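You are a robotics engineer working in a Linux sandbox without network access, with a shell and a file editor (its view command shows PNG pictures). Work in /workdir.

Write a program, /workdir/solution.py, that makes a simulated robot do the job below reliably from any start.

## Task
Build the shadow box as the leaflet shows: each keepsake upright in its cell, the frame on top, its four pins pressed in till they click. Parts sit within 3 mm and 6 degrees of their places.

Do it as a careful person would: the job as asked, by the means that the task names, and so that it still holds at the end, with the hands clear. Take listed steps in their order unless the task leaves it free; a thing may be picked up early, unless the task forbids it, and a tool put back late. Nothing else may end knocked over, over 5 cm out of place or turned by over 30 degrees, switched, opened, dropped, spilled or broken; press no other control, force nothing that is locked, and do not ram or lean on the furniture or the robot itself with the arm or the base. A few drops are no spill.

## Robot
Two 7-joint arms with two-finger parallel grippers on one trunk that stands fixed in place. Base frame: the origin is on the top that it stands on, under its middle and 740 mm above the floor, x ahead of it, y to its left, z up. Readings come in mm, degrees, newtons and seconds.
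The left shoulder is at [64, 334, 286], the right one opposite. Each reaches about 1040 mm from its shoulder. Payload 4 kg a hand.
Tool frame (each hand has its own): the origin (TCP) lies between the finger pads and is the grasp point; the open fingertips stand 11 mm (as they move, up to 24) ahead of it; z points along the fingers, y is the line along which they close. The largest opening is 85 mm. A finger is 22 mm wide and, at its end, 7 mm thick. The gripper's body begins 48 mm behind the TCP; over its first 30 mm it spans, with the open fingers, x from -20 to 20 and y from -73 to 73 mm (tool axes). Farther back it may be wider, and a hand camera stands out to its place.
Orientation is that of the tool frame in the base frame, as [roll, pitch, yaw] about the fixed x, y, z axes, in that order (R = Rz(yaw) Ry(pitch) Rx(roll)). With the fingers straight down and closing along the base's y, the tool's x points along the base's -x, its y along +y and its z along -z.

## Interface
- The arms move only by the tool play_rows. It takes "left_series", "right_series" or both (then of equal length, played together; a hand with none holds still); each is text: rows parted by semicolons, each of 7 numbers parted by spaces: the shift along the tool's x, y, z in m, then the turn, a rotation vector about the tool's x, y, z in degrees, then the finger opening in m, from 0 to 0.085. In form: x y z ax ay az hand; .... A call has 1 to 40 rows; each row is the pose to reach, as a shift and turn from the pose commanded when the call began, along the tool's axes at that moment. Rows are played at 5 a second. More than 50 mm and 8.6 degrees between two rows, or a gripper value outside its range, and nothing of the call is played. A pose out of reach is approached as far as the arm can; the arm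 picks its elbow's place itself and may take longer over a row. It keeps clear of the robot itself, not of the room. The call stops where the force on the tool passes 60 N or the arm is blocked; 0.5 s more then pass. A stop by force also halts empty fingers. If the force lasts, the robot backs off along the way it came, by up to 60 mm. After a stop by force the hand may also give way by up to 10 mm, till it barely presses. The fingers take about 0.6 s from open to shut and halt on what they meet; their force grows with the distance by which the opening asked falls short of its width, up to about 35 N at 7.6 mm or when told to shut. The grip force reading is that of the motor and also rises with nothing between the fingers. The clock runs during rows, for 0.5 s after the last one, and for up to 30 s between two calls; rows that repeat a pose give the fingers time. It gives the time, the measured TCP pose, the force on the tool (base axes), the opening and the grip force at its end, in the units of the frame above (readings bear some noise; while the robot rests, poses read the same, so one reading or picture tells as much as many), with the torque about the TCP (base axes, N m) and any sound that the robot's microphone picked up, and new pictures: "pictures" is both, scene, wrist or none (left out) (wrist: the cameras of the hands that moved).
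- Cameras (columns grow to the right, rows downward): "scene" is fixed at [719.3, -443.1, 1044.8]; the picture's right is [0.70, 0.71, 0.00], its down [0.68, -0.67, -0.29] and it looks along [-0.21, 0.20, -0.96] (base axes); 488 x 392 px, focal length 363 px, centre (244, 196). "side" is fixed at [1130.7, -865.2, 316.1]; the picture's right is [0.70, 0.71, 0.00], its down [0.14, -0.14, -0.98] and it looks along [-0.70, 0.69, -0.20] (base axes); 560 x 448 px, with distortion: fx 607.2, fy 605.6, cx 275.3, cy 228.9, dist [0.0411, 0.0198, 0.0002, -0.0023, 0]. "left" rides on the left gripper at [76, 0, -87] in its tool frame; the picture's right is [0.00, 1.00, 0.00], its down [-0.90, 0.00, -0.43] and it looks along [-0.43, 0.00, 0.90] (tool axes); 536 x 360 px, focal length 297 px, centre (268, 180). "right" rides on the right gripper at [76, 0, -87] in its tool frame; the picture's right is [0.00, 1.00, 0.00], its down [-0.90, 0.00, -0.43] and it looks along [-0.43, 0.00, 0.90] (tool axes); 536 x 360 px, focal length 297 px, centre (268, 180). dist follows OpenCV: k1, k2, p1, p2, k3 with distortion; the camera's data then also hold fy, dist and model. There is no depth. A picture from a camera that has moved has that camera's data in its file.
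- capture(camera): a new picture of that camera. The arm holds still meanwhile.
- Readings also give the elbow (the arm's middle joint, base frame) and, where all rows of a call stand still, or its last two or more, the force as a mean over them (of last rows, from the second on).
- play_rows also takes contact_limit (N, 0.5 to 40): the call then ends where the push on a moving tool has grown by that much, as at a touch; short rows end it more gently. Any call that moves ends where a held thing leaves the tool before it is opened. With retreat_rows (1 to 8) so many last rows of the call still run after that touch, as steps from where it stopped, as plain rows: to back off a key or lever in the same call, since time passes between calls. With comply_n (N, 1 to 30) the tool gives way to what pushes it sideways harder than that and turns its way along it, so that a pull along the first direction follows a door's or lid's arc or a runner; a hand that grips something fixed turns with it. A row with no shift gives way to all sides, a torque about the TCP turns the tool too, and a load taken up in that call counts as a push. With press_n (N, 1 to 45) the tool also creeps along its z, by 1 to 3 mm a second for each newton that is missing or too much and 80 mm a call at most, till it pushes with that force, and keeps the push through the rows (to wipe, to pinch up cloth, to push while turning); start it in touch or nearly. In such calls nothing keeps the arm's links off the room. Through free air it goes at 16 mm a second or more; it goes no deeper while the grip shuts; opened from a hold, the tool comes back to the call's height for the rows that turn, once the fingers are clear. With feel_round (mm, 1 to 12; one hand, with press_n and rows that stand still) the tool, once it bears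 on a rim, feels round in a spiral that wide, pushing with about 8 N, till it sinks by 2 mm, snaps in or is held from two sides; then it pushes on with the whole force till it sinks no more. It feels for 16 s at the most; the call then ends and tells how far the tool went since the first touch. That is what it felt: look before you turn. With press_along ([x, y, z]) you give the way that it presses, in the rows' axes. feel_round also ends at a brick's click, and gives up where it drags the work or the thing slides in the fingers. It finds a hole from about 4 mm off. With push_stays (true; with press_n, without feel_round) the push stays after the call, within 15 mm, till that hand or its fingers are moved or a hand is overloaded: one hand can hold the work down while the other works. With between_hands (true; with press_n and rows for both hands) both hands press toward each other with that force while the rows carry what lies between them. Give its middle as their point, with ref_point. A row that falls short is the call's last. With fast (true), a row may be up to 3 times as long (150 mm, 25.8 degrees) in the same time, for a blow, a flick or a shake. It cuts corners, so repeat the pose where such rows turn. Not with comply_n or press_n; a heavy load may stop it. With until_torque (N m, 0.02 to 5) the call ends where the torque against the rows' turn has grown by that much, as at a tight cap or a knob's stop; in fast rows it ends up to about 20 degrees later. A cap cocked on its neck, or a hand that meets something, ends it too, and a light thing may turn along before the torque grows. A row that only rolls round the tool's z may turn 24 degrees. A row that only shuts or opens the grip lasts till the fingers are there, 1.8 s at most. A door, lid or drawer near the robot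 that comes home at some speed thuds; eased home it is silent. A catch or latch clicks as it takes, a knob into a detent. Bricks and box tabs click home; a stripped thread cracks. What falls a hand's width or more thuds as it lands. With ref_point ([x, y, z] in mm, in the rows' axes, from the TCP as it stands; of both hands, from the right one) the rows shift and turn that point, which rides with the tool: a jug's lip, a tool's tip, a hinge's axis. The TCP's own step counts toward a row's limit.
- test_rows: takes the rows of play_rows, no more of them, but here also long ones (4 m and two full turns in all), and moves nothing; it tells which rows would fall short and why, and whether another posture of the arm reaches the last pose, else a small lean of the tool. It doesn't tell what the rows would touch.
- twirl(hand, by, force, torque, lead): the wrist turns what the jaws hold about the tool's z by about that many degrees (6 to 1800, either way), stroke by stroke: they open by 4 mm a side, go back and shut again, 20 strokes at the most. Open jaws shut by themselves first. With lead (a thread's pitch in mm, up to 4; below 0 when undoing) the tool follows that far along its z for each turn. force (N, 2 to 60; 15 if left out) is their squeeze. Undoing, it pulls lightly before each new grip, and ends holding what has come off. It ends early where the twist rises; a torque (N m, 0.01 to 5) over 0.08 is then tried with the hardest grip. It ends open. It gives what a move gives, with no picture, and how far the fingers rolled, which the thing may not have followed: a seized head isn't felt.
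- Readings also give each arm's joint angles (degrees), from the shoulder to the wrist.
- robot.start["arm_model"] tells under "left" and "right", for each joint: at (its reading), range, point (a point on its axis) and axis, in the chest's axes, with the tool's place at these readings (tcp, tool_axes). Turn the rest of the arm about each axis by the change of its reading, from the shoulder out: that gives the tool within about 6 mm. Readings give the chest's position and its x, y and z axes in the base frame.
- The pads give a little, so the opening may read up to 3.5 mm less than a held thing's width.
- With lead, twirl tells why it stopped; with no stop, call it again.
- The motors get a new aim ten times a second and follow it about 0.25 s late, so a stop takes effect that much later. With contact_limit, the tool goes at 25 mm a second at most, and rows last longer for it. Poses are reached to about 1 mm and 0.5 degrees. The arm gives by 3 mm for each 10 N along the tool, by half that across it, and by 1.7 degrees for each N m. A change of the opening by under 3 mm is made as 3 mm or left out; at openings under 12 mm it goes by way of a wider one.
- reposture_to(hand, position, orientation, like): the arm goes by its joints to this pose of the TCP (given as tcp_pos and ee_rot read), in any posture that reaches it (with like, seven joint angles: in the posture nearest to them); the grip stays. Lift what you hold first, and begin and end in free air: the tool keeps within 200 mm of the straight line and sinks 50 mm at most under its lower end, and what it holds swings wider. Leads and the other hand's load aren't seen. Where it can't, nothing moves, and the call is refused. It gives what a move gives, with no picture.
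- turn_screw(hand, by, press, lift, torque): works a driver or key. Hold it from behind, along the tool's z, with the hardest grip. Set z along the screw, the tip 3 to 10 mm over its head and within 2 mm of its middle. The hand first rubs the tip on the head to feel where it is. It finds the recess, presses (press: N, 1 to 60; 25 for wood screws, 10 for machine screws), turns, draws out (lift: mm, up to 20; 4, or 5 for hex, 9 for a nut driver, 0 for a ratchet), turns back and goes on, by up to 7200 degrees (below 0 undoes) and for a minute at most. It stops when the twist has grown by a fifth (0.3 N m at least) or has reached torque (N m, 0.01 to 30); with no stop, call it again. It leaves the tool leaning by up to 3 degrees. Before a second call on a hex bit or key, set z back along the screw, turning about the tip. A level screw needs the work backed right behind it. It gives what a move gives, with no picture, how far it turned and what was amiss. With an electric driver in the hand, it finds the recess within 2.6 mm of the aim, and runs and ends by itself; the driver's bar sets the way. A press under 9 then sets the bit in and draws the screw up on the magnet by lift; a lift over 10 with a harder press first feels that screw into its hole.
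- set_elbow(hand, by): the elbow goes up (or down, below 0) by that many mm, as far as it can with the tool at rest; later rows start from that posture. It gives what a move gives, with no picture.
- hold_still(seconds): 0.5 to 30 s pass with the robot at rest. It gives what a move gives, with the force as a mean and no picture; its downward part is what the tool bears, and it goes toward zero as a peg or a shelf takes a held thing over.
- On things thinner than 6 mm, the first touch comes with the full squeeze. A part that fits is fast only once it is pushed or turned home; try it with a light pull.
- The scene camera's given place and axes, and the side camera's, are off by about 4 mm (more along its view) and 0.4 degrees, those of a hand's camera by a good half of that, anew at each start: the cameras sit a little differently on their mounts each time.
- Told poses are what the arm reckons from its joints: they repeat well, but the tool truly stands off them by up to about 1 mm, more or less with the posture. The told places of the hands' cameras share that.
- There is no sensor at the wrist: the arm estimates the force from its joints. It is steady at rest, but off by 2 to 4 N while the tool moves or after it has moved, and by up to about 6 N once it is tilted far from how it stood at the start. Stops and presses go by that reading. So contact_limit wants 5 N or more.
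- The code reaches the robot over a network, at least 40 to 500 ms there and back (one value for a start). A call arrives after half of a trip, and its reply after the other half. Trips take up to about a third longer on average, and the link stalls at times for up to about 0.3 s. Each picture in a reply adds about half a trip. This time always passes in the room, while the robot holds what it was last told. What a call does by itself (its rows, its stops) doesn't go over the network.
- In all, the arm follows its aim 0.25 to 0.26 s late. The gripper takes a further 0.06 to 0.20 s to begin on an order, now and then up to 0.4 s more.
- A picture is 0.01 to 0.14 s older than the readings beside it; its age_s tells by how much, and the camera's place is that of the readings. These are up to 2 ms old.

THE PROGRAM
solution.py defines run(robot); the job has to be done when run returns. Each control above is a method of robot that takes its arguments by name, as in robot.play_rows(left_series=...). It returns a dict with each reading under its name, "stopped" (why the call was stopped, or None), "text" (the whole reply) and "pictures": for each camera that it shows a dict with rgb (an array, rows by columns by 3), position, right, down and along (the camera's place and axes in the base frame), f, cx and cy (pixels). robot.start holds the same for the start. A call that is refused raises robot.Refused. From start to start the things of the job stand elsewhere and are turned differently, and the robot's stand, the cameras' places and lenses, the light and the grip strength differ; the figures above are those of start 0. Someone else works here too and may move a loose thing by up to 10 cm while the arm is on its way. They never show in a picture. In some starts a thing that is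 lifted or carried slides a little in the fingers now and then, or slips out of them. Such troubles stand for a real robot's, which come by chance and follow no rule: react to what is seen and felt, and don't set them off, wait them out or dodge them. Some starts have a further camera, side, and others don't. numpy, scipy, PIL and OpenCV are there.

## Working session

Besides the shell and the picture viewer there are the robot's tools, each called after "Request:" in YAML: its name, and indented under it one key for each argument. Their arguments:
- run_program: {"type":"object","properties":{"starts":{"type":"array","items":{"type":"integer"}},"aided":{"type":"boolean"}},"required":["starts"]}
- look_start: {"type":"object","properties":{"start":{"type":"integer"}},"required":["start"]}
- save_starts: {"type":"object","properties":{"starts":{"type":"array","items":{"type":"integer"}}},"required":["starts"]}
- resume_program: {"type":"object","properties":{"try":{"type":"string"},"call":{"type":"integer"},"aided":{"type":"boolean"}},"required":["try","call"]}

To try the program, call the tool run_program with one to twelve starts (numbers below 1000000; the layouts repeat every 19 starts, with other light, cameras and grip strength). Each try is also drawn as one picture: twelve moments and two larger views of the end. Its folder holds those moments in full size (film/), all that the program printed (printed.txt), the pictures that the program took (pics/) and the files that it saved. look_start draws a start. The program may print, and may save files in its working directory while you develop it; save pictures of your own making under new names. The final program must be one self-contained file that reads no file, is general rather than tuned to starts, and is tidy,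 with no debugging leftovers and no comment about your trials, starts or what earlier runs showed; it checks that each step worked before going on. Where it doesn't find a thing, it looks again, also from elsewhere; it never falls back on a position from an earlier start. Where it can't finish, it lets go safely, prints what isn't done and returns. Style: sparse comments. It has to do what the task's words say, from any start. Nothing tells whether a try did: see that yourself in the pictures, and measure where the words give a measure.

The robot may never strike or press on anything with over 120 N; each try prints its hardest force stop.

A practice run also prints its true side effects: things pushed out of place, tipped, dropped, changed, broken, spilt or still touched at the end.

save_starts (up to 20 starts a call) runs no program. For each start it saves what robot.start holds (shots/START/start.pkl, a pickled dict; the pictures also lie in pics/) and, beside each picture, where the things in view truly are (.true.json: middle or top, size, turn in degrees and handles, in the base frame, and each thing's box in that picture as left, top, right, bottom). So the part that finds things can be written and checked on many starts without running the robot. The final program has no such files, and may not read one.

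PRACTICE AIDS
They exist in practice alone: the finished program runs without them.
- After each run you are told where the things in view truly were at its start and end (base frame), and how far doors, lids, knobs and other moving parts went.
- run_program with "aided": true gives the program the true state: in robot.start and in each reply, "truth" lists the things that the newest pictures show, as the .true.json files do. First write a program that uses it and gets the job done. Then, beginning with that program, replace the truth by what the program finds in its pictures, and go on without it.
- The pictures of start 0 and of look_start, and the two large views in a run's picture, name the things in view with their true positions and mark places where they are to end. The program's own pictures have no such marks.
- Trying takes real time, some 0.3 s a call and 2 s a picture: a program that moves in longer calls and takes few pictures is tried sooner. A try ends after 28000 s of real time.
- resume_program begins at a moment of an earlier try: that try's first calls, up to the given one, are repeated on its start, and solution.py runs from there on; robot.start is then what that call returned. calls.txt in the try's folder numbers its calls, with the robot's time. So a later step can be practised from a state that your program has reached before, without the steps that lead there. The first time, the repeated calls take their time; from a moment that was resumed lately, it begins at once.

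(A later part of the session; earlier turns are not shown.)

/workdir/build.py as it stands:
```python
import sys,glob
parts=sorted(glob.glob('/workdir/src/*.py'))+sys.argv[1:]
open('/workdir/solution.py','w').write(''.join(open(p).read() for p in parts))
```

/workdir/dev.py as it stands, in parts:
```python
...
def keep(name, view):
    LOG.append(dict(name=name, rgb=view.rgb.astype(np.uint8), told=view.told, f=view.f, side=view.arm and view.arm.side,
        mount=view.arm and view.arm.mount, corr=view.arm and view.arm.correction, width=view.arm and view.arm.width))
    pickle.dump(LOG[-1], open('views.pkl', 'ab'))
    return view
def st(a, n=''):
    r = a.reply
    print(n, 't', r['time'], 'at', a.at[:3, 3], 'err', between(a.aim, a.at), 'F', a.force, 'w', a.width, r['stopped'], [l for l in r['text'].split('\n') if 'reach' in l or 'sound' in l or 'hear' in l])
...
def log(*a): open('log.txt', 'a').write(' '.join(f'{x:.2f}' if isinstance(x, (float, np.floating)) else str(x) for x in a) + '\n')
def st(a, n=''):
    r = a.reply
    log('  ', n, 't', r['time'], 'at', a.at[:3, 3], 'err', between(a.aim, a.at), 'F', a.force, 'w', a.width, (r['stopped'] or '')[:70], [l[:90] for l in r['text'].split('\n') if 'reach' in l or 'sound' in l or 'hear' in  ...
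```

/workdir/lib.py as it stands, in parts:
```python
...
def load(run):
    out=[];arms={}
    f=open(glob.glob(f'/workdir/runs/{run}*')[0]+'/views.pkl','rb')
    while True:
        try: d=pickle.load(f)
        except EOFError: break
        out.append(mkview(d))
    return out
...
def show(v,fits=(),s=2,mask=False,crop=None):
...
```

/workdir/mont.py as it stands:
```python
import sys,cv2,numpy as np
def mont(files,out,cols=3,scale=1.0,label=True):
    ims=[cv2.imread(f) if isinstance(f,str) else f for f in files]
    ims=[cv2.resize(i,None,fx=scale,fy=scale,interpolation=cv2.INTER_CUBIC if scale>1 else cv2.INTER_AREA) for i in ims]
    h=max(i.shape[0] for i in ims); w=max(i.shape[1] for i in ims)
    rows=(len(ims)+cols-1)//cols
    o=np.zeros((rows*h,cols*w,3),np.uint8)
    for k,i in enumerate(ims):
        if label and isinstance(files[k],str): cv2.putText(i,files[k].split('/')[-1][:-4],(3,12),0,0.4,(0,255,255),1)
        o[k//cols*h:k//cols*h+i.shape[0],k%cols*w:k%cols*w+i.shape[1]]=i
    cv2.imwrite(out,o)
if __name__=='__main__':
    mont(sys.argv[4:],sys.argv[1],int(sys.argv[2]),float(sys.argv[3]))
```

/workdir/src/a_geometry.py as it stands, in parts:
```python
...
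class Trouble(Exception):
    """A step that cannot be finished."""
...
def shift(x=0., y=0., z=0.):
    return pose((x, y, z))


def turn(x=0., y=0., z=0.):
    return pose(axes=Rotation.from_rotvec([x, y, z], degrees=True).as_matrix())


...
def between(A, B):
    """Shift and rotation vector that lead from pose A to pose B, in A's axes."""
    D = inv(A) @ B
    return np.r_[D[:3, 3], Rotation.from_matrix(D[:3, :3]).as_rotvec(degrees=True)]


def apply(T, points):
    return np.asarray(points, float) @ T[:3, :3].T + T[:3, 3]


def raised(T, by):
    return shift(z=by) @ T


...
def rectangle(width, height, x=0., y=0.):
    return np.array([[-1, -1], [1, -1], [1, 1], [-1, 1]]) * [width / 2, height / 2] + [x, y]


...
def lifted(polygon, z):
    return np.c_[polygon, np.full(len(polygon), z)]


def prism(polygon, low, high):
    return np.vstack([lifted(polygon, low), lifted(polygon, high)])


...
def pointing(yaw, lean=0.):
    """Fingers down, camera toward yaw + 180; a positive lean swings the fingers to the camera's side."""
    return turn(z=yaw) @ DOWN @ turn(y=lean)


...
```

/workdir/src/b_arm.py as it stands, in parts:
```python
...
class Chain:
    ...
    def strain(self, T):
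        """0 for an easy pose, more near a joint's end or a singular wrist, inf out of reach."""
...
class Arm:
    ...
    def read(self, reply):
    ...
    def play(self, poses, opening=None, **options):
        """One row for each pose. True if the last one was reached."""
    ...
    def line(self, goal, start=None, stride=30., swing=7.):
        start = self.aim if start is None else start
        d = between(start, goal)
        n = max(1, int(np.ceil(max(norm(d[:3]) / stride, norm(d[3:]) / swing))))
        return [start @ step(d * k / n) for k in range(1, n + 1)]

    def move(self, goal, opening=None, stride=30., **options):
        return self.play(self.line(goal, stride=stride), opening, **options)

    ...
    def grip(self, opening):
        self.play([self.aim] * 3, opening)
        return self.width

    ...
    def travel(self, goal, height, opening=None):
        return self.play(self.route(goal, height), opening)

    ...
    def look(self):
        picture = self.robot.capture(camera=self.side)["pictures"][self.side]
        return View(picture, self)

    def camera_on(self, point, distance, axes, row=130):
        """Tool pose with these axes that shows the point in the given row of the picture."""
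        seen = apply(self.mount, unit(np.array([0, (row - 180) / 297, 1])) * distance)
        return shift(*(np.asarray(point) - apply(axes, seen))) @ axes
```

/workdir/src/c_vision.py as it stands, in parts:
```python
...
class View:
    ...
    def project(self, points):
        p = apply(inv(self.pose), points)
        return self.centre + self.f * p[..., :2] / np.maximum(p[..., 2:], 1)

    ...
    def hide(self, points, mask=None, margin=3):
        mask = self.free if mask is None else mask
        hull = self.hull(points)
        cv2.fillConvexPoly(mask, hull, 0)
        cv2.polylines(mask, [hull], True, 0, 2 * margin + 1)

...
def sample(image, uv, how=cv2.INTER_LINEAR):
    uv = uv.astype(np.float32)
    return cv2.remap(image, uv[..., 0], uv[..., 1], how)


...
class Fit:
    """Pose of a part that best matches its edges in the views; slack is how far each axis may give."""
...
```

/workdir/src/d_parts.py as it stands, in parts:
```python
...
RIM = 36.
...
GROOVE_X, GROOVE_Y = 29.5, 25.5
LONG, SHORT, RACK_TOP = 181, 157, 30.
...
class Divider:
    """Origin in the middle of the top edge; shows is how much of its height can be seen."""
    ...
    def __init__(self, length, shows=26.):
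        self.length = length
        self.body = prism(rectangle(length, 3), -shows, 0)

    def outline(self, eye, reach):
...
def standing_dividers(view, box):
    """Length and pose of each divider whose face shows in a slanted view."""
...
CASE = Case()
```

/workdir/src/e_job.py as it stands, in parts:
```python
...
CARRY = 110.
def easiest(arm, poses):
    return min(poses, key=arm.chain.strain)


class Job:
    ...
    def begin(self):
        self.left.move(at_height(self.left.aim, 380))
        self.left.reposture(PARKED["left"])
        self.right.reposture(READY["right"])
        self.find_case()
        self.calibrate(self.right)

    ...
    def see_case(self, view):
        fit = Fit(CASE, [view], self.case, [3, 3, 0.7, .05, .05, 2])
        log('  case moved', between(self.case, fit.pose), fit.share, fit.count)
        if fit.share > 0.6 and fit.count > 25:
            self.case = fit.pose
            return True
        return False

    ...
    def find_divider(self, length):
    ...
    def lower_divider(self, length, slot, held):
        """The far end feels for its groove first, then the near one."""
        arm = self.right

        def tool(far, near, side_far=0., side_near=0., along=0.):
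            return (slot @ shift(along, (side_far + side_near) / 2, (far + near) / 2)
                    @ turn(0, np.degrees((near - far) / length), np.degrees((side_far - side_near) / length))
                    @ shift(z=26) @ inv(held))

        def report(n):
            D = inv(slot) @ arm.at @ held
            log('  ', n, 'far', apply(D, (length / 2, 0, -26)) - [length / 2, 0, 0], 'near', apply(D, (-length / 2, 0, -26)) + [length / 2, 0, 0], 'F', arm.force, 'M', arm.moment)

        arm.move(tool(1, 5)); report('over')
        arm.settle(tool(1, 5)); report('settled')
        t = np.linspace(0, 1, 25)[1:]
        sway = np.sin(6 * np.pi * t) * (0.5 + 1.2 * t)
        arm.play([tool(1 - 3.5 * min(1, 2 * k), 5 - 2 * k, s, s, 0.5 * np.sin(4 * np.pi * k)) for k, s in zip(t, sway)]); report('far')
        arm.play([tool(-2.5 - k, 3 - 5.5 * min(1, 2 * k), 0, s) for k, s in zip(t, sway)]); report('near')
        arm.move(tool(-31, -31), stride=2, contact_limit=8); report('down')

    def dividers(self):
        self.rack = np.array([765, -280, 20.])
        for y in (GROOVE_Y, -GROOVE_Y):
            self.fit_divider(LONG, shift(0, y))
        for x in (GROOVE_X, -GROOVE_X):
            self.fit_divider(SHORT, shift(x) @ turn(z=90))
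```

View /workdir/v/a.png

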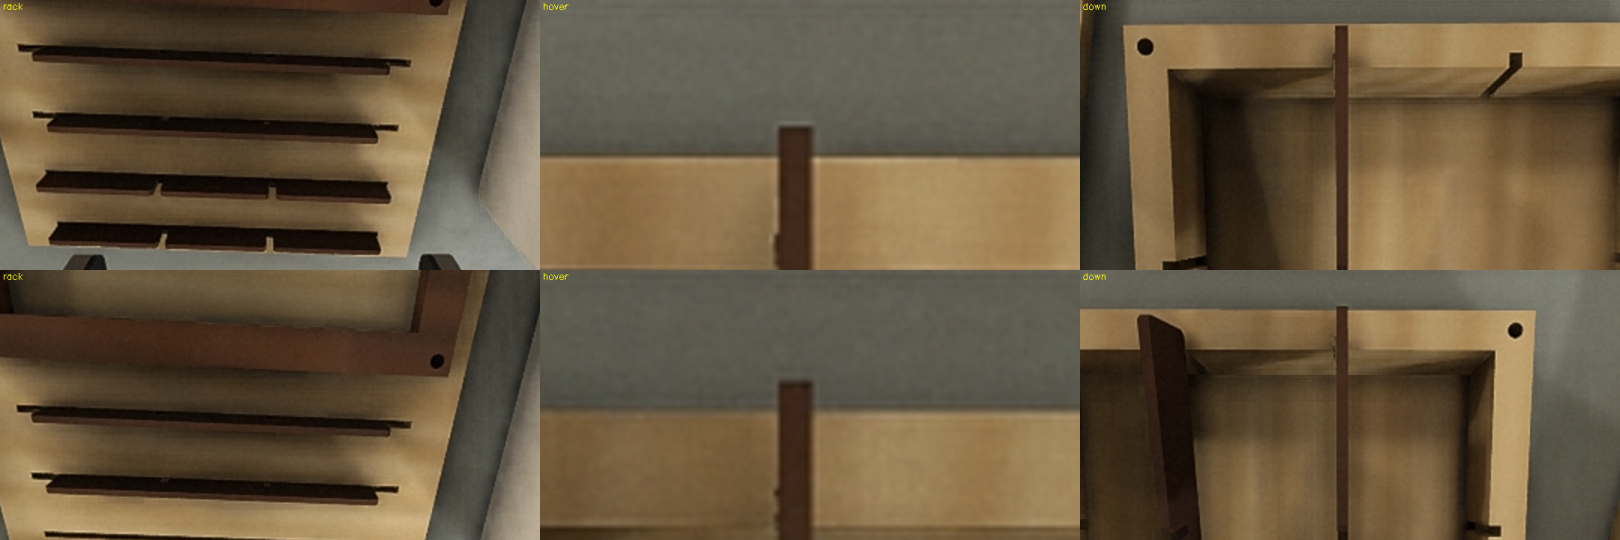

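```bash
cd /workdir; cat > exp.py <<'EOF'
def run(robot):
    job = Job(robot); job.begin(); job.rack = np.array([765, -280, 20.])
    R, L = job.right, job.left
    for length in (LONG, SHORT):
        D = job.find_divider(length)
        grasp = shift(5, 0, -11) @ pointing(180, 20) @ shift(z=-24)
        goal = easiest(R, [D @ turn(z=a) @ grasp for a in (0, 180)])
        R.travel(raised(goal, 22), CARRY, 18); R.move(goal, stride=5); R.grip(0); R.move(raised(R.aim, 30), stride=6)
        R.travel(shift(450, -260, 250) @ pointing(180, 20), 100); keep('inhand', R.look())
        L.travel(shift(400, 100, 380) @ pointing(90, 0), 0)
        for dx in (0, 70):
            L.move(L.camera_on((450 + dx, -260, 225), 190, pointing(90, -55), 130)); st(L); keep('side', L.look())
        L.move(shift(400, 100, 380) @ pointing(90, 0))
        R.travel(raised(goal, 30), 100); R.move(raised(goal, 20)); R.move(goal, stride=2, contact_limit=8); R.grip(18); R.move(raised(R.aim, 40))
EOF
python3 build.py dev.py exp.py
```

```text
(no output)
```

Request:
run_program:
  starts: [0]

```text
start 0: the program ran to its end; ended at 100 s after 55 calls; force stops 0; side effects: none; picture: runs/013_start0/film.png
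truly, at the start (base frame, mm): keepsake case middle [508.0, -192.0, 18.0], turned 0.0 degrees; lighthouse tile middle [239.0, -167.0, 19.0], turned -72.0 degrees; star tile middle [349.0, -108.0, 17.0], turned -5.0 degrees; boat tile middle [150.0, -320.0, 17.0], turned 105.0 degrees; compass tile middle [163.0, -128.0, 17.0], turned -1.0 degrees; heart tile middle [333.0, -282.0, 18.0], turned 2.0 degrees; bottle tile middle [196.0, 47.0, 10.0], turned -98.0 degrees; house tile middle [242.0, -296.0, 18.0], turned -141.0 degrees; photo tile middle [333.0, -205.0, 17.0], turned -3.0 degrees; spool tile middle [130.0, -228.0, 20.0], turned -99.0 degrees; long divider middle [746.0, -340.0, 17.0], turned 0.0 degrees; short divider middle [746.0, -274.0, 17.0], turned 0.0 degrees; long divider middle [746.0, -307.0, 17.0], turned 0.0 degrees; short divider middle [746.0, -241.0, 17.0], turned 0.0 degrees; glazed frame middle [737.0, -95.0, 20.0], turned -7.0 degrees; corner pin middle [142.0, -74.0, 15.0], turned 168.0 degrees
truly, at the end (base frame, mm): keepsake case middle [508.0, -192.0, 18.0], turned 0.0 degrees; lighthouse tile middle [239.0, -167.0, 19.0], turned -72.0 degrees; star tile middle [349.0, -108.0, 17.0], turned -5.0 degrees; boat tile middle [150.0, -320.0, 17.0], turned 105.0 degrees; compass tile middle [163.0, -128.0, 17.0], turned -1.0 degrees; heart tile middle [333.0, -282.0, 18.0], turned 2.0 degrees; bottle tile middle [196.0, 47.0, 10.0], turned -98.0 degrees; house tile middle [242.0, -296.0, 18.0], turned -141.0 degrees; photo tile middle [333.0, -205.0, 17.0], turned -3.0 degrees; spool tile middle [130.0, -228.0, 20.0], turned -99.0 degrees; long divider middle [746.0, -339.0, 17.0], turned 0.0 degrees; short divider middle [746.0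, -273.0, 17.0], turned 0.0 degrees; long divider middle [745.0, -306.0, 17.0], turned 0.0 degrees; short divider middle [746.0, -240.0, 17.0], turned 0.0 degrees; glazed frame middle [737.0, -94.0, 20.0], turned -7.0 degrees; corner pin middle [142.0, -74.0, 15.0], turned 168.0 degrees
```

```bash
cd /workdir; cat runs/013*/log.txt; cat > t1.py <<'EOF'
from lib import *
V=[v for v in load('013') if v.name=='side']
mont([show(v,s=2,crop=(68,60,468,200)) for v in V],'v/a.png',2,1)
EOF
python3 t1.py
```

```text
case [ 509.56 -190.44   32.58    0.19    0.03] 0.98
calibrated [ 508.13 -191.7    36.      0.03    0.  ] [-0.88  1.76 -3.53  0.    0.26  0.06]
dividers [(157, array([ 745.63, -273.02,   30.  ,   -0.24,    0.07])), (181, array([ 745.68, -305.96,   29.97,   -0.27,    0.03])), (181, array([ 744.48, -338.8 ,   30.  ,   -0.26,    0.04]))]
    t 56.70 at [419.1 -61.8 349. ] err [-0. -0.  0.  0. -0. -0.] F [0.9 0.3 0.5] w 85.30  ['left hand out of reach, approached as far as the arm can: row 6 (row 6: joint 6 at its end']
    t 57.60 at [419.7 -63.2 348.8] err [ 0.  0.  0.  0. -0.  0.] F [0.8 0.3 0.1] w 85.30  ['left hand out of reach, approached as far as the arm can: row 1 (row 1: joint 6 at its end']
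dividers [(157, array([ 745.59, -272.98,   30.  ,   -0.28,    0.07])), (181, array([ 744.45, -338.61,   29.98,   -0.39,    0.09])), (181, array([ 745.13, -305.95,   29.99,   -0.27,    0.09]))]
    t 88.40 at [418.  -60.7 347.9] err [ 0.  0.  0. -0. -0. -0.] F [0.7 0.4 0.4] w 85.30  ['left hand out of reach, approached as far as the arm can: row 6 (row 6: joint 6 at its end']
    t 89.30 at [418.4 -62.8 347.6] err [ 0.  0.  0.  0. -0. -0.] F [0.1 0.1 0.2] w 85.30  ['left hand out of reach, approached as far as the arm can: row 1 (row 1: joint 6 at its end']
```

```bash
cd /workdir; grep -h "out of reach" runs/013*/trace.txt | cut -c1-520 | head -2; cat > t1.py <<'EOF'
from lib import *
V=[v for v in load('013') if v.name=='side']
mont([show(v,s=1.5) for v in V[::2]],'v/a.png',2,1)
EOF
python3 t1.py
```

```text
56.7 left at [419.1 -61.8 349. ] rot [-179.8, 20.7, -90.1] q [ 60.7  47.4  24.1  31.3  -2.3 117.9  47.6] F [0.9 0.3 0.5] w 85.3 ['left hand out of reach, approached as far as the arm can: row 6 (row 6: joint 6 at its end (1 is at the shoulder); short by 9.0 mm and 2.0 degrees)']
57.6 left at [419.7 -63.2 348.8] rot [-179.4, 20.3, -90.0] q [ 60.8  47.2  24.1  31.6  -2.3 117.3  47.4] F [0.8 0.3 0.1] w 85.3 ['left hand out of reach, approached as far as the arm can: row 1 (row 1: joint 6 at its end (1 is at the shoulder); short by 27.0 mm and 3.0 degrees)']
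```

View /workdir/v/a.png

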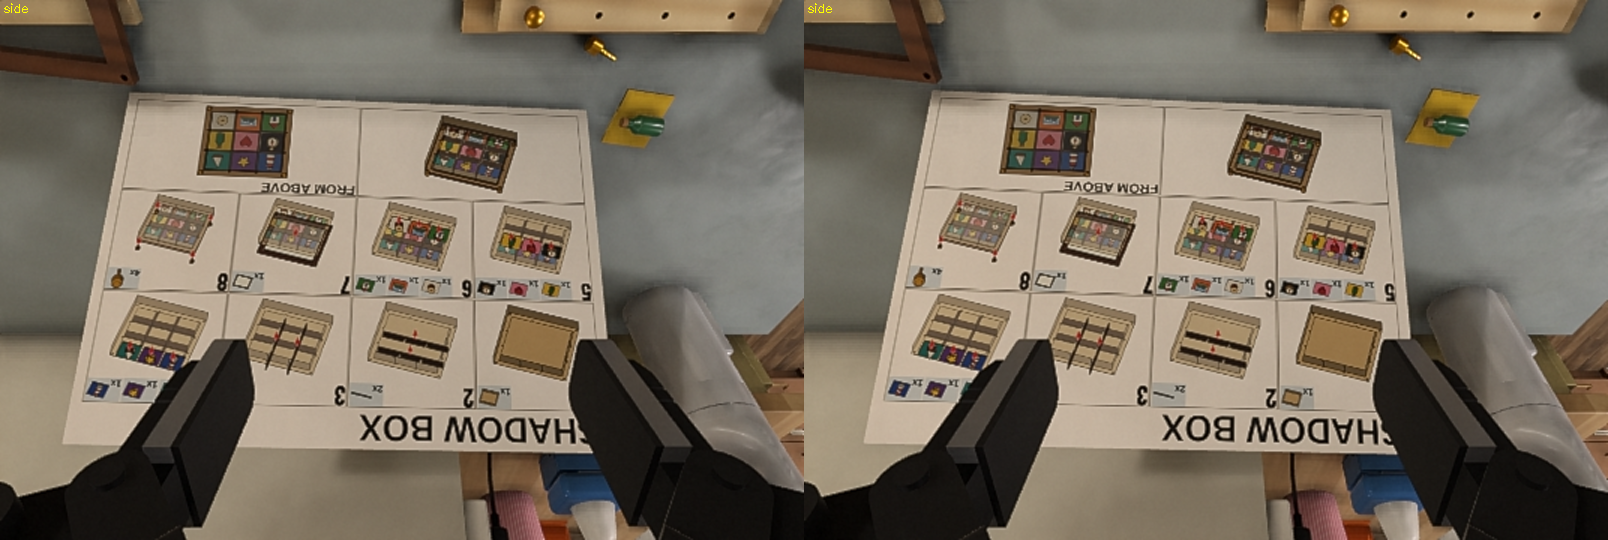

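```bash
cd /workdir; cat > t1.py <<'EOF'
from lib import *
V=load('012')
def br(im): return (255*(im/255.)**0.6).astype(np.uint8)
mont([br(show(V[14],s=6,crop=(100,10,200,110))),br(show(V[7],s=10,crop=(100,165,160,225))),br(show(V[23],s=2,crop=(120,0,420,300)))],'v/a.png',3,0.8)
EOF
python3 t1.py
```

```text
(no output)
```

View /workdir/v/a.png

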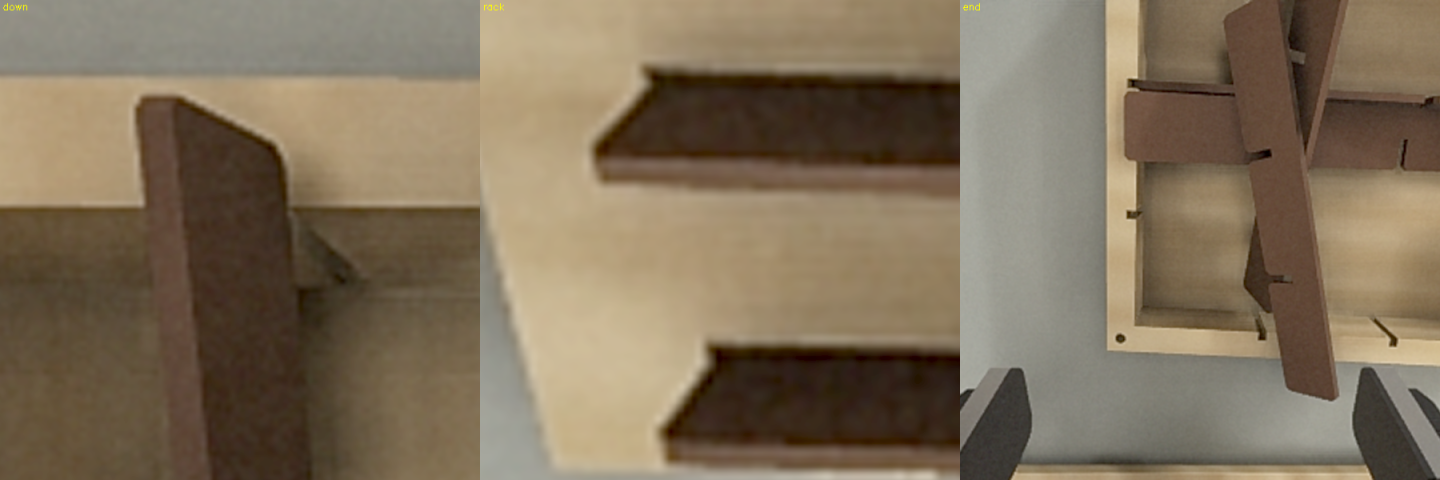

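```bash
cd /workdir; python3 - <<'EOF'
p='src/d_parts.py'; s=open(p).read()
s=s.replace("        self.body = prism(rectangle(length, 3), -shows, 0)\n","        self.body = np.vstack([prism(rectangle(length, 3), -shows, -2), lifted(rectangle(length - 4, 3), 0)])\n")
open(p,'w').write(s)
p='src/e_job.py'; s=open(p).read()
old=s[s.index("        arm.move(tool(1, 5)); report"):s.index("    def dividers")]
new='''        def sinks(far, near, along, far_sways):
            for width in (0, 1.4, 2, 2.6, 3.2):
                sway = width * np.sin(np.linspace(0, 2 * np.pi, 13)[1:]) if width else [0, 0]
                arm.play([tool(far, near, s * far_sways, s, along) for s in sway]); report(f'sway {width}')
                if arm.at[2, 3] - arm.aim[2, 3] < 1.1:
                    return True
            return False

        arm.move(tool(1, 5, along=-1.8)); report('over')
        if not sinks(-2.4, 2, -1.8, 1):
            raise Trouble("far")
        arm.move(tool(-4, 1.5, along=1.2), stride=1); report('forward')
        if not sinks(-4.5, -2.4, 1.2, 0):
            raise Trouble("near")
        arm.move(tool(-6, -6, along=0.5), stride=2)
        arm.move(tool(-31, -31, along=0.5), stride=2, contact_limit=8); report('down')

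'''
s=s.replace(old,new)
open(p,'w').write(s)
EOF
cat > exp.py <<'EOF'
def run(robot):
    job = Job(robot); job.begin()
    try: job.dividers()
    except Trouble as t: log(t); print(t)
    R = job.right
    keep('end', R.look())
EOF
python3 build.py dev.py exp.py
```

```text
(no output)
```

Request:
run_program:
  starts: [11]

```text
start 11: the program ran to its end; ended at 180 s after 83 calls; force stops 0; side effects: sb short0 is still touched; picture: runs/014_start11/film.png
truly, at the start (base frame, mm): keepsake case middle [505.0, -208.0, 18.0], turned 100.0 degrees; lighthouse tile middle [248.0, -205.0, 19.0], turned -3.0 degrees; star tile middle [333.0, -128.0, 17.0], turned 0.0 degrees; boat tile middle [163.0, -282.0, 18.0], turned 3.0 degrees; compass tile middle [112.0, -105.0, 15.0], turned 57.0 degrees; heart tile middle [333.0, -282.0, 18.0], turned 2.0 degrees; bottle tile middle [248.0, -128.0, 18.0], turned -2.0 degrees; house tile middle [248.0, -282.0, 18.0], turned 1.0 degrees; photo tile middle [333.0, -205.0, 17.0], turned -3.0 degrees; spool tile middle [163.0, -205.0, 20.0], turned 0.0 degrees; long divider middle [739.0, -339.0, 17.0], turned -2.0 degrees; short divider middle [742.0, -273.0, 17.0], turned -2.0 degrees; long divider middle [741.0, -306.0, 17.0], turned -2.0 degrees; short divider middle [744.0, -240.0, 17.0], turned -2.0 degrees; glazed frame middle [748.0, -129.0, 20.0], turned -2.0 degrees; corner pin middle [183.0, -107.0, 15.0], turned -110.0 degrees
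truly, at the end (base frame, mm): keepsake case middle [505.0, -204.0, 18.0], turned 100.0 degrees; lighthouse tile middle [248.0, -205.0, 19.0], turned -3.0 degrees; star tile middle [333.0, -128.0, 17.0], turned 0.0 degrees; boat tile middle [163.0, -282.0, 18.0], turned 3.0 degrees; compass tile middle [112.0, -105.0, 15.0], turned 57.0 degrees; heart tile middle [333.0, -282.0, 18.0], turned 2.0 degrees; bottle tile middle [248.0, -128.0, 18.0], turned -2.0 degrees; house tile middle [248.0, -282.0, 18.0], turned 1.0 degrees; photo tile middle [333.0, -205.0, 17.0], turned -3.0 degrees; spool tile middle [163.0, -205.0, 20.0], turned 0.0 degrees; long divider middle [533.0, -203.0, 34.0], turned 100.0 degrees; short divider middle [504.0, -176.0, 48.0], turned 10.0 degrees; long divider middle [483.0, -212.0, 34.0], turned 99.0 degrees; short divider middle [744.0, -243.0, 17.0], turned -2.0 degrees; glazed frame middle [748.0, -131.0, 20.0], turned -2.0 degrees; corner pin middle [183.0, -107.0, 15.0], turned -110.0 degrees
near
```

```bash
cd /workdir; grep -v "^dividers\|   at\|gripped" runs/014*/log.txt
```

```text
case [ 503.76 -208.55   33.79   99.59    0.05] 0.99
calibrated [ 504.6  -209.46   36.     99.68    0.  ] [ 1.24 -2.05 -2.34 -0.14  0.01 -0.06]
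  in hand [-1.05  0.75  0.01  0.   -0.    0.07] 1.00
  case moved [ 0.4  -0.22  0.09 -0.01  0.02  0.06] 1.00 136.00
  in hand [ 0.01 -0.01  0.01  0.   -0.    0.02] 0.98
  case moved [-0.19 -0.04  0.15  0.01  0.02 -0.07] 1.00 128.00
   over far [-1.82 -0.15  1.94] near [-1.78 -0.21  5.88] F [ 0.2 -0.3  0. ] M [ 0.04 -0.07  0.08]
   sway 0 far [-2.26  0.05 -1.33] near [-2.23 -0.01  1.97] F [ 0.2 -1.4  1.4] M [0.12 0.02 0.09]
   forward far [ 0.58 -0.96 -1.62] near [ 0.63 -0.49  2.63] F [-0.2 -2.8  4.1] M [ 0.33 -0.09  0.05]
   sway 0 far [ 1.07 -0.9  -2.37] near [ 1.09 -0.43  0.61] F [ 0.  -0.1  4.3] M [-0.21 -0.08  0.12]
   sway 1.4 far [ 0.9   0.17 -2.57] near [ 0.92 -0.63  0.41] F [-0.4 -0.9  5. ] M [-0.35 -0.07  0.1 ]
   sway 2 far [ 0.57 -0.84 -3.33] near [ 0.6  -0.37 -0.03] F [-0.4 -1.1  3.3] M [-0.15 -0.07  0.17]
   sway 2.6 far [ 1.07 -0.01 -3.17] near [ 1.09  0.04 -0.19] F [ 0.1 -1.2  3.2] M [-0.12 -0.15  0.16]
   sway 3.2 far [ 0.86 -0.36 -4.43] near [ 0.89 -1.05 -1.13] F [0.  0.  2.5] M [-0.1  -0.16  0.04]
   down far [  1.01  -0.28 -17.7 ] near [  1.01  -0.54 -16.61] F [-0.5 -0.8  0.6] M [ 0.13 -0.1   0.12]
  in hand [ 1.39  0.55  0.03  0.   -0.01  0.02] 0.92
  case moved [-4.11 -0.98 -0.21  0.    0.01  0.14] 0.53 70.00
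  in hand [ 1.29 -0.02  0.02  0.   -0.    0.06] 0.89
  case moved [ 3.98 -1.   -0.03  0.    0.    0.13] 1.00 132.00
   over far [-1.49 -0.38  1.35] near [-1.45  0.06  5.18] F [-0.1 -0.2 -1.1] M [ 0.01 -0.13 -0.03]
   sway 0 far [-1.7  -0.44 -2.05] near [-1.66 -0.    1.78] F [ 0.4 -0.7  0.1] M [0.05 0.07 0.05]
   forward far [ 0.75 -0.91 -3.88] near [ 0.83 -0.47  1.53] F [ 0.8 -0.9  0.2] M [-0.1   0.14 -0.06]
   sway 0 far [ 1.75 -0.03 -3.55] near [ 1.77  0.2  -0.66] F [0.  1.  2.6] M [-0.32 -0.02 -0.05]
   sway 1.4 far [ 1.59 -0.15 -4.55] near [ 1.63  0.08 -0.72] F [-0.1 -0.4  3.3] M [-0.12 -0.01  0.05]
   down far [  1.06  -0.13 -17.48] near [  1.07  -0.11 -15.86] F [-0.7 -1.1  0.7] M [ 0.11 -0.11  0.03]
  in hand [ 0.09  0.98  0.02  0.   -0.    0.18] 0.94
  case moved [-0.04 -0.36 -0.28 -0.    0.    0.09] 0.97 135.00
  in hand [-1.08  0.01  0.02 -0.   -0.   -0.01] 0.86
  case moved [-0.04  0.01  0.14 -0.    0.    0.01] 0.96 126.25
   over far [-1.11  0.37  1.8 ] near [-1.06  0.88  5.79] F [-0.2 -0.7 -0.9] M [ 0.21 -0.13 -0.04]
   sway 0 far [ 0.19 -0.01  0.09] near [0.22 0.6  2.72] F [ 0.2 -0.5  2.8] M [ 0.17 -0.25  0.  ]
   sway 1.4 far [ 0.45 -0.2  -0.01] near [0.47 0.05 2.62] F [ 1.8 -1.4  3.8] M [ 0.2  -0.07  0.01]
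   sway 2 far [ 0.32 -0.37 -0.21] near [ 0.34 -0.13  2.42] F [ 0.8 -1.5  3.8] M [ 0.17 -0.28  0.  ]
   sway 2.6 far [-0.07 -1.42 -0.21] near [-0.04 -1.18  2.42] F [-1.2 -0.4  3.8] M [-0.01 -0.47  0.03]
   sway 3.2 far [-0.68 -1.63 -0.69] near [-0.64 -0.74  2.49] F [-0.6 -0.7  2.9] M [-0.08 -0.34 -0.19]
   forward far [ 2.07 -0.49 -1.05] near [2.13 0.12 3.23] F [-2.6 -0.2  5.5] M [-0.09 -0.58 -0.14]
   sway 0 far [ 2.53 -0.55 -1.07] near [ 2.53  0.05 -0.08] F [-1.6 -0.5  5. ] M [-0.06 -0.39 -0.07]
   sway 1.4 far [ 2.75 -0.33 -1.1 ] near [ 2.75 -0.54 -1.21] F [-0.2 -0.5  4.5] M [ 0.04 -0.49 -0.02]
   sway 2 far [ 2.72 -0.34 -1.23] near [ 2.73  0.09 -0.51] F [-1.  -0.8  5.4] M [ 0.15 -0.53 -0.07]
   sway 2.6 far [ 2.94 -0.32 -1.31] near [ 2.94  0.02 -1.41] F [-0.3 -0.1  5.2] M [-0.03 -0.32 -0.08]
   sway 3.2 far [ 2.84 -0.3  -1.41] near [ 2.84  0.04 -1.51] F [ 0.7 -0.6  3.8] M [ 0.17 -0.26 -0.09]
near
```

```bash
cd /workdir; cat > t1.py <<'EOF'
from lib import *
V=load('014'); print([(i,v.name) for i,v in enumerate(V)])
for run in ('012','013','014'):
  for v in [v for v in load(run) if v.name=='rack'][:2]:
    for n,T in standing_dividers(v,(655,875,-390,-170)):
        s=np.arange(-100,100,.1); o=[]
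        for z in (-3,-6,-9):
          g=sample(v.rgb[...,1],v.project(apply(T,np.c_[s,0*s,0*s+z]))[None])[0]
          e=[]
          for sg in (-1,1):
            m=(sg*s>n/2-4)&(sg*s<n/2+4); gg=g[m]; ss=s[m]
            if sg<0: gg,ss=gg[::-1],ss[::-1]
            th=(gg[:10].mean()+gg[-10:].mean())/2; e.append(ss[np.argmax(gg>th)])
          o.append(e)
        print(run,n,np.round(o,1).tolist())
mont([show(V[i],s=5,crop=(228,0,308,80)) for i in (8,9,10,12,13,14,16,17)],'v/a.png',4,1)
EOF
python3 t1.py
```

```text
[(0, 'survey'), (1, 'survey'), (2, 'survey'), (3, 'cal'), (4, 'cal'), (5, 'cal'), (6, 'cal'), (7, 'rack'), (8, 'hover'), (9, 'hover'), (10, 'down'), (11, 'rack'), (12, 'hover'), (13, 'hover'), (14, 'down'), (15, 'rack'), (16, 'hover'), (17, 'hover'), (18, 'end')]
012 157 [[-79.0, 78.8], [-80.0, 79.3], [-80.2, 79.4]]
012 181 [[-90.9, 90.8], [-91.8, 91.3], [-91.7, 91.2]]
012 181 [[-91.1, 90.7], [-91.5, 90.9], [-91.5, 91.1]]
012 157 [[-78.8, 78.6], [-80.0, 79.3], [-79.8, 79.4]]
012 181 [[-91.1, 90.6], [-91.4, 90.9], [-91.5, 90.9]]
013 157 [[-78.2, 78.7], [-79.3, 79.3], [-79.5, 79.4]]
013 181 [[-90.6, 90.5], [-91.4, 90.8], [-91.3, 90.9]]
013 181 [[-89.5, 91.1], [-90.0, 91.6], [-90.0, 91.5]]
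013 157 [[-78.4, 78.6], [-79.5, 79.4], [-79.6, 79.6]]
013 181 [[-89.7, 91.0], [-90.1, 91.5], [-90.1, 91.3]]
013 181 [[-90.7, 90.4], [-91.4, 91.0], [-91.3, 90.8]]
014 157 [[-79.0, 78.9], [-80.2, 79.5], [-80.2, 79.5]]
014 181 [[-91.0, 90.7], [-91.7, 91.4], [-91.8, 91.4]]
014 181 [[-91.1, 90.7], [-91.6, 91.0], [-91.5, 91.1]]
014 157 [[-79.0, 78.8], [-79.9, 79.3], [-79.9, 79.3]]
014 181 [[-91.2, 90.4], [-91.5, 90.8], [-91.5, 90.9]]
```

View /workdir/v/a.png

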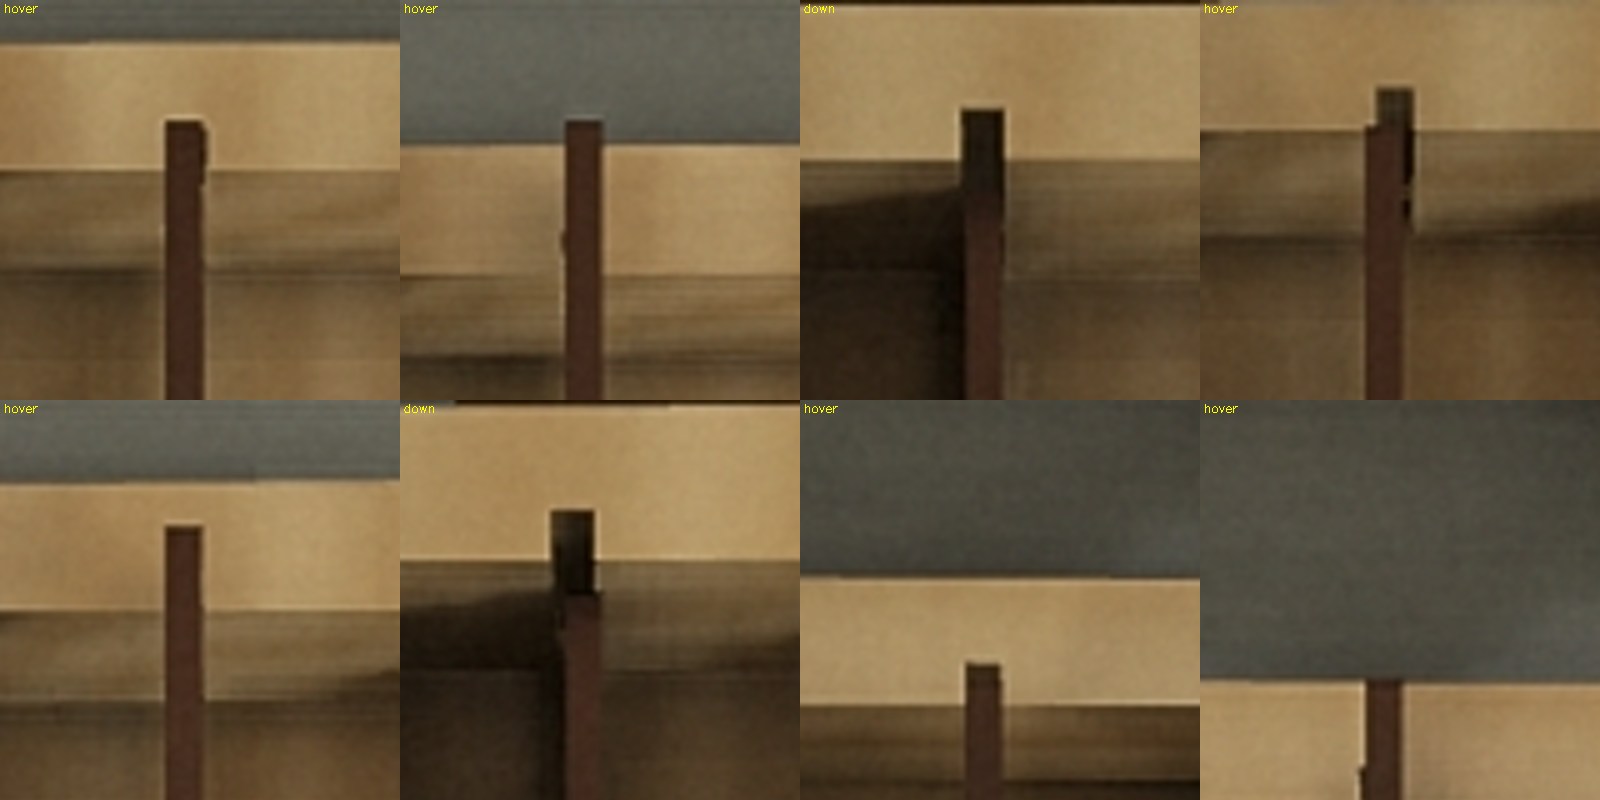

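```bash
cd /workdir; cat > exp.py <<'EOF'
def run(robot):
    job = Job(robot); job.begin(); job.rack = np.array([765, -280, 20.])
    arm, L, length = job.right, job.left, LONG; part = Divider(length)
    standing = job.find_divider(length)
    grasp = shift(5, 0, -11) @ pointing(180, 20) @ shift(z=-24)
    goal = easiest(arm, [standing @ turn(z=a) @ grasp for a in (0, 180)])
    arm.travel(raised(goal, 22), CARRY, 18); arm.move(goal, stride=5, contact_limit=10); arm.grip(0)
    held = inv(arm.at) @ goal @ inv(grasp); log('held', between(inv(grasp), held))
    arm.move(raised(arm.aim, 30), stride=6)
    slot = min((shift(0, GROOVE_Y) @ turn(z=a) for a in (0, 180)), key=lambda S: arm.chain.strain(job.case @ S @ grasp))
    def look(n):
        nonlocal held
        view = keep(n, arm.look())
        fit = Fit(part, [view], view.tool @ held, [1, 1, .1, .05, .05, .5], (4, 2, 2))
        view.hide(apply(fit.pose, part.body))
        c = Fit(CASE, [view], job.case, [3, 3, 0.7, .05, .05, 2])
        D = inv(c.pose @ slot) @ fit.pose
        log(n, 'held', between(inv(grasp), inv(view.tool) @ fit.pose)[[0, 1, 5]], 'case', between(job.case, c.pose)[[0, 1, 2, 5]], 'far', apply(D, (length / 2, 0, -26)) - [length / 2, 0, 0], 'near', apply(D, (-length / 2, 0, -26)) + [length / 2, 0, 0], 'F', arm.force, 'M', arm.moment)
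        return inv(view.tool) @ fit.pose, c.pose
    for _ in range(2):
        arm.travel(job.case @ slot @ shift(-5, 7, 26 + 6) @ inv(held), CARRY if not _ else 0)
        held, job.case = look('hover')
    def tool(far, near, side_far=0., side_near=0., along=0.):
        return (job.case @ slot @ shift(along, (side_far + side_near) / 2, (far + near) / 2)
                @ turn(0, np.degrees((near - far) / length), np.degrees((side_far - side_near) / length)) @ shift(z=26) @ inv(held))
    arm.move(tool(2, 2, 4, 4)); look('over')
    for z in (0.5, -0.5, -1.0, -1.5):
        arm.move(tool(z, z, 4, 4), stride=.5); look(f'z {z}')
    for y in (3, 2, 1, 0, -1, -2, -3):
        arm.move(tool(-1.5, -1.5, y, y), stride=.5); look(f'y {y}')
EOF
python3 build.py dev.py exp.py
```

```text
(no output)
```

Request:
run_program:
  starts: [11]

```text
start 11: the program ran to its end; ended at 87 s after 51 calls; force stops 0; side effects: sb long1 is still touched; picture: runs/015_start11/film.png
truly, at the start (base frame, mm): keepsake case middle [505.0, -208.0, 18.0], turned 100.0 degrees; lighthouse tile middle [248.0, -205.0, 19.0], turned -3.0 degrees; star tile middle [333.0, -128.0, 17.0], turned 0.0 degrees; boat tile middle [163.0, -282.0, 18.0], turned 3.0 degrees; compass tile middle [112.0, -105.0, 15.0], turned 57.0 degrees; heart tile middle [333.0, -282.0, 18.0], turned 2.0 degrees; bottle tile middle [248.0, -128.0, 18.0], turned -2.0 degrees; house tile middle [248.0, -282.0, 18.0], turned 1.0 degrees; photo tile middle [333.0, -205.0, 17.0], turned -3.0 degrees; spool tile middle [163.0, -205.0, 20.0], turned 0.0 degrees; long divider middle [739.0, -339.0, 17.0], turned -2.0 degrees; short divider middle [742.0, -273.0, 17.0], turned -2.0 degrees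; long divider middle [741.0, -306.0, 17.0], turned -2.0 degrees; short divider middle [744.0, -240.0, 17.0], turned -2.0 degrees; glazed frame middle [748.0, -129.0, 20.0], turned -2.0 degrees; corner pin middle [183.0, -107.0, 15.0], turned -110.0 degrees
truly, at the end (base frame, mm): keepsake case middle [508.0, -208.0, 18.0], turned 100.0 degrees; lighthouse tile middle [248.0, -205.0, 19.0], turned -3.0 degrees; star tile middle [333.0, -128.0, 17.0], turned 0.0 degrees; boat tile middle [163.0, -282.0, 18.0], turned 3.0 degrees; compass tile middle [112.0, -105.0, 15.0], turned 57.0 degrees; heart tile middle [333.0, -282.0, 18.0], turned 2.0 degrees; bottle tile middle [248.0, -128.0, 18.0], turned -2.0 degrees; house tile middle [248.0, -282.0, 18.0], turned 1.0 degrees; photo tile middle [333.0, -205.0, 17.0], turned -3.0 degrees; spool tile middle [163.0, -205.0, 20.0], turned 0.0 degrees; long divider middle [739.0, -340.0, 17.0], turned -2.0 degrees; short divider middle [742.0, -274.0, 17.0], turned -2.0 degrees; long divider middle [483.0, -212.0, 48.0], turned 100.0 degrees; short divider middle [744.0, -241.0, 17.0], turned -2.0 degrees; glazed frame middle [748.0, -130.0, 20.0], turned -2.0 degrees; corner pin middle [183.0, -107.0, 15.0], turned -110.0 degrees
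```

```bash
cd /workdir; grep -v "^dividers\|   at\|gripped" runs/015*/log.txt
```

```text
case [ 503.71 -208.5    33.78   99.62    0.06] 0.99
calibrated [ 504.61 -209.48   36.     99.67    0.  ] [ 1.3  -1.99 -2.29 -0.13  0.01 -0.05]
held [ 0.55  0.16 -0.08  0.13  0.09  0.04]
hover held [-0.51  0.68  0.12] case [ 0.31 -0.25  0.18  0.04] far [-6.48  7.27  6.9 ] near [-6.48  6.89  6.56] F [ 0.2 -0.3 -1. ] M [ 0.03 -0.14  0.09]
hover held [-0.52  0.68  0.12] case [ 0.06  0.1  -0.29 -0.03] far [-5.19  6.6   7.03] near [-5.19  6.24  6.59] F [0.2 0.1 0.7] M [-0.12 -0.14  0.11]
over held [-0.5   0.68  0.12] case [ 0.08 -0.18  0.2   0.04] far [-0.49  3.1   2.54] near [-0.49  2.75  2.1 ] F [ 0.3 -0.5 -0.1] M [0.04 0.   0.06]
z 0.5 held [-0.5   0.67  0.12] case [ 0.    0.01 -0.2   0.04] far [-0.52  3.11  1.55] near [-0.52  2.76  1.13] F [ 0.3 -0.2  0.4] M [-0.03  0.03  0.07]
z -0.5 held [-0.51  0.66  0.15] case [-0.09  0.12  0.16  0.04] far [-0.56  3.16  0.46] near [-0.56  2.73  0.11] F [ 0.4 -0.1 -0.2] M [-0.05  0.02  0.08]
z -1.0 held [-0.51  0.74  0.12] case [-0.19  0.09  0.11 -0.07] far [-0.43  3.03  0.43] near [-0.43  2.38  0.  ] F [ 0.  -0.1  2.4] M [ 0.15 -0.09 -0.02]
z -1.5 held [-0.51  0.76  0.12] case [-0.07  0.06  0.13  0.06] far [-0.54  2.95  0.41] near [-0.54  2.69 -0.03] F [-0.7  1.6  3.6] M [-0.31 -0.09  0.11]
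y 3 held [-0.5   0.74  0.09] case [-0.01  0.03  0.26  0.01] far [-0.16  2.04  0.43] near [-0.15  1.67 -0.21] F [-0.6 -0.6  5.7] M [ 0.47 -0.03  0.22]
y 2 held [-0.51  0.69  0.12] case [ 0.23 -0.01  0.25  0.08] far [-0.06  1.13  0.36] near [-0.06  0.84 -0.29] F [ 0.6 -1.7  5.1] M [0.44 0.18 0.18]
y 1 held [-0.5   0.74  0.24] case [-0.29  0.08  0.25  0.01] far [-0.04  0.93  0.36] near [-0.03 -0.15 -1.01] F [-0.7 -2.7  3.8] M [0.48 0.   0.14]
y 0 held [-0.5   0.71  0.25] case [-0.13  0.3  -0.01  0.01] far [0.02 0.81 0.31] near [ 0.04 -0.41 -1.37] F [-1.4 -1.3  4.2] M [0.43 0.02 0.13]
y -1 held [-0.44  0.73  0.19] case [ 0.09  0.07 -0.02  0.07] far [0.06 0.42 0.23] near [ 0.07 -0.3  -1.45] F [-2.6 -2.1  5.2] M [0.43 0.01 0.08]
y -2 held [-0.44  0.62  0.26] case [ 0.33 -2.4   0.09  0.26] far [ 0.   -0.6  -1.57] near [ 0.   -0.65 -0.87] F [-2.2  0.2 -1. ] M [ 0.02 -0.25  0.04]
y -3 held [-0.44  0.66  0.22] case [-0.09 -3.58  0.11  0.31] far [-0.18 -0.59 -1.66] near [-0.18 -0.39 -1.09] F [-2.1  0.2 -0.7] M [-0.06 -0.29  0.04]
```

```bash
cd /workdir
python3 - <<'EOF'
p='src/d_parts.py'; s=open(p).read()
s=s.replace("-shows, -2), lifted(rectangle(length - 4, 3), 0)","-shows, -2.5), lifted(rectangle(length - 5, 3), 0)")
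open(p,'w').write(s)
p='src/e_job.py'; s=open(p).read()
old=s[s.index("        held = inv(arm.at) @ goal @ inv(grasp)"):s.index("    def dividers")]
new='''        held = inv(grasp)
        arm.move(raised(arm.aim, 30), stride=6)
        slot = min((slot @ turn(z=a) for a in (0, 180)), key=lambda S: arm.chain.strain(self.case @ S @ grasp))
        for attempt in range(4):
            arm.travel(self.case @ slot @ shift(-5, 7, 32) @ inv(held), 0 if attempt else CARRY)
            view = keep('hover', arm.look())
            fit = Fit(part, [view], view.tool @ held, [3, .7, .1, .1, .05, .4], (6, 3, 2, 2))
            log('  in hand', between(view.tool @ held, fit.pose), fit.share)
            held = inv(view.tool) @ fit.pose
            view.hide(apply(fit.pose, part.body))
            self.see_case(view)
            if self.lower_divider(length, self.case @ slot, held, (-1) ** attempt):
                break
            arm.move(raised(arm.aim, 12), stride=3)
        else:
            raise Trouble("divider")
        keep('down', arm.look())
        arm.grip(16)
        arm.move(raised(arm.aim, 40), stride=10)

    def lower_divider(self, length, slot, held, side):
        """Rolled, one bottom edge finds both grooves and draws the loose case into line."""
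        arm = self.right

        def tool(across, height, roll):
            return slot @ shift(0, side * across, height) @ turn(-side * roll) @ shift(0, -side * 1.5, 26) @ inv(held)

        def through(*stops):
            way = []
            for stop in stops:
                way += arm.line(tool(*stop), way[-1] if way else None, stride=0.8, swing=1.5)
            arm.play(way)
            D = inv(slot) @ arm.at @ held
            log('  ', stops[-1], 'far', apply(D, (length / 2, side * 1.5, -26)) - [length / 2, 0, 0], 'near', apply(D, (-length / 2, side * 1.5, -26)) + [length / 2, 0, 0], 'F', arm.force, 'M', arm.moment)

        arm.move(tool(-0.3, 2, 14))
        through((0.3, -1.5, 14), (3, -2.2, 14))
        through((3, -2.6, 7), (2.6, -3.6, 0))
        if arm.at[2, 3] - arm.aim[2, 3] > 1.8:
            return False
        through((1.9, -6, 0))
        arm.move(tool(1.9, -31.5, 0), stride=2, contact_limit=8); st(arm, 'down')
        return (arm.at @ held)[2, 3] < RIM - 2.5

'''
s=s.replace(old,new)
open(p,'w').write(s)
EOF
cat > exp.py <<'EOF'
def run(robot):
    job = Job(robot); job.begin()
    try: job.dividers()
    except Trouble as t: log(t); print(t)
    R = job.right
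    keep('end', R.look())
EOF
python3 build.py dev.py exp.py
```

```text
(no output)
```

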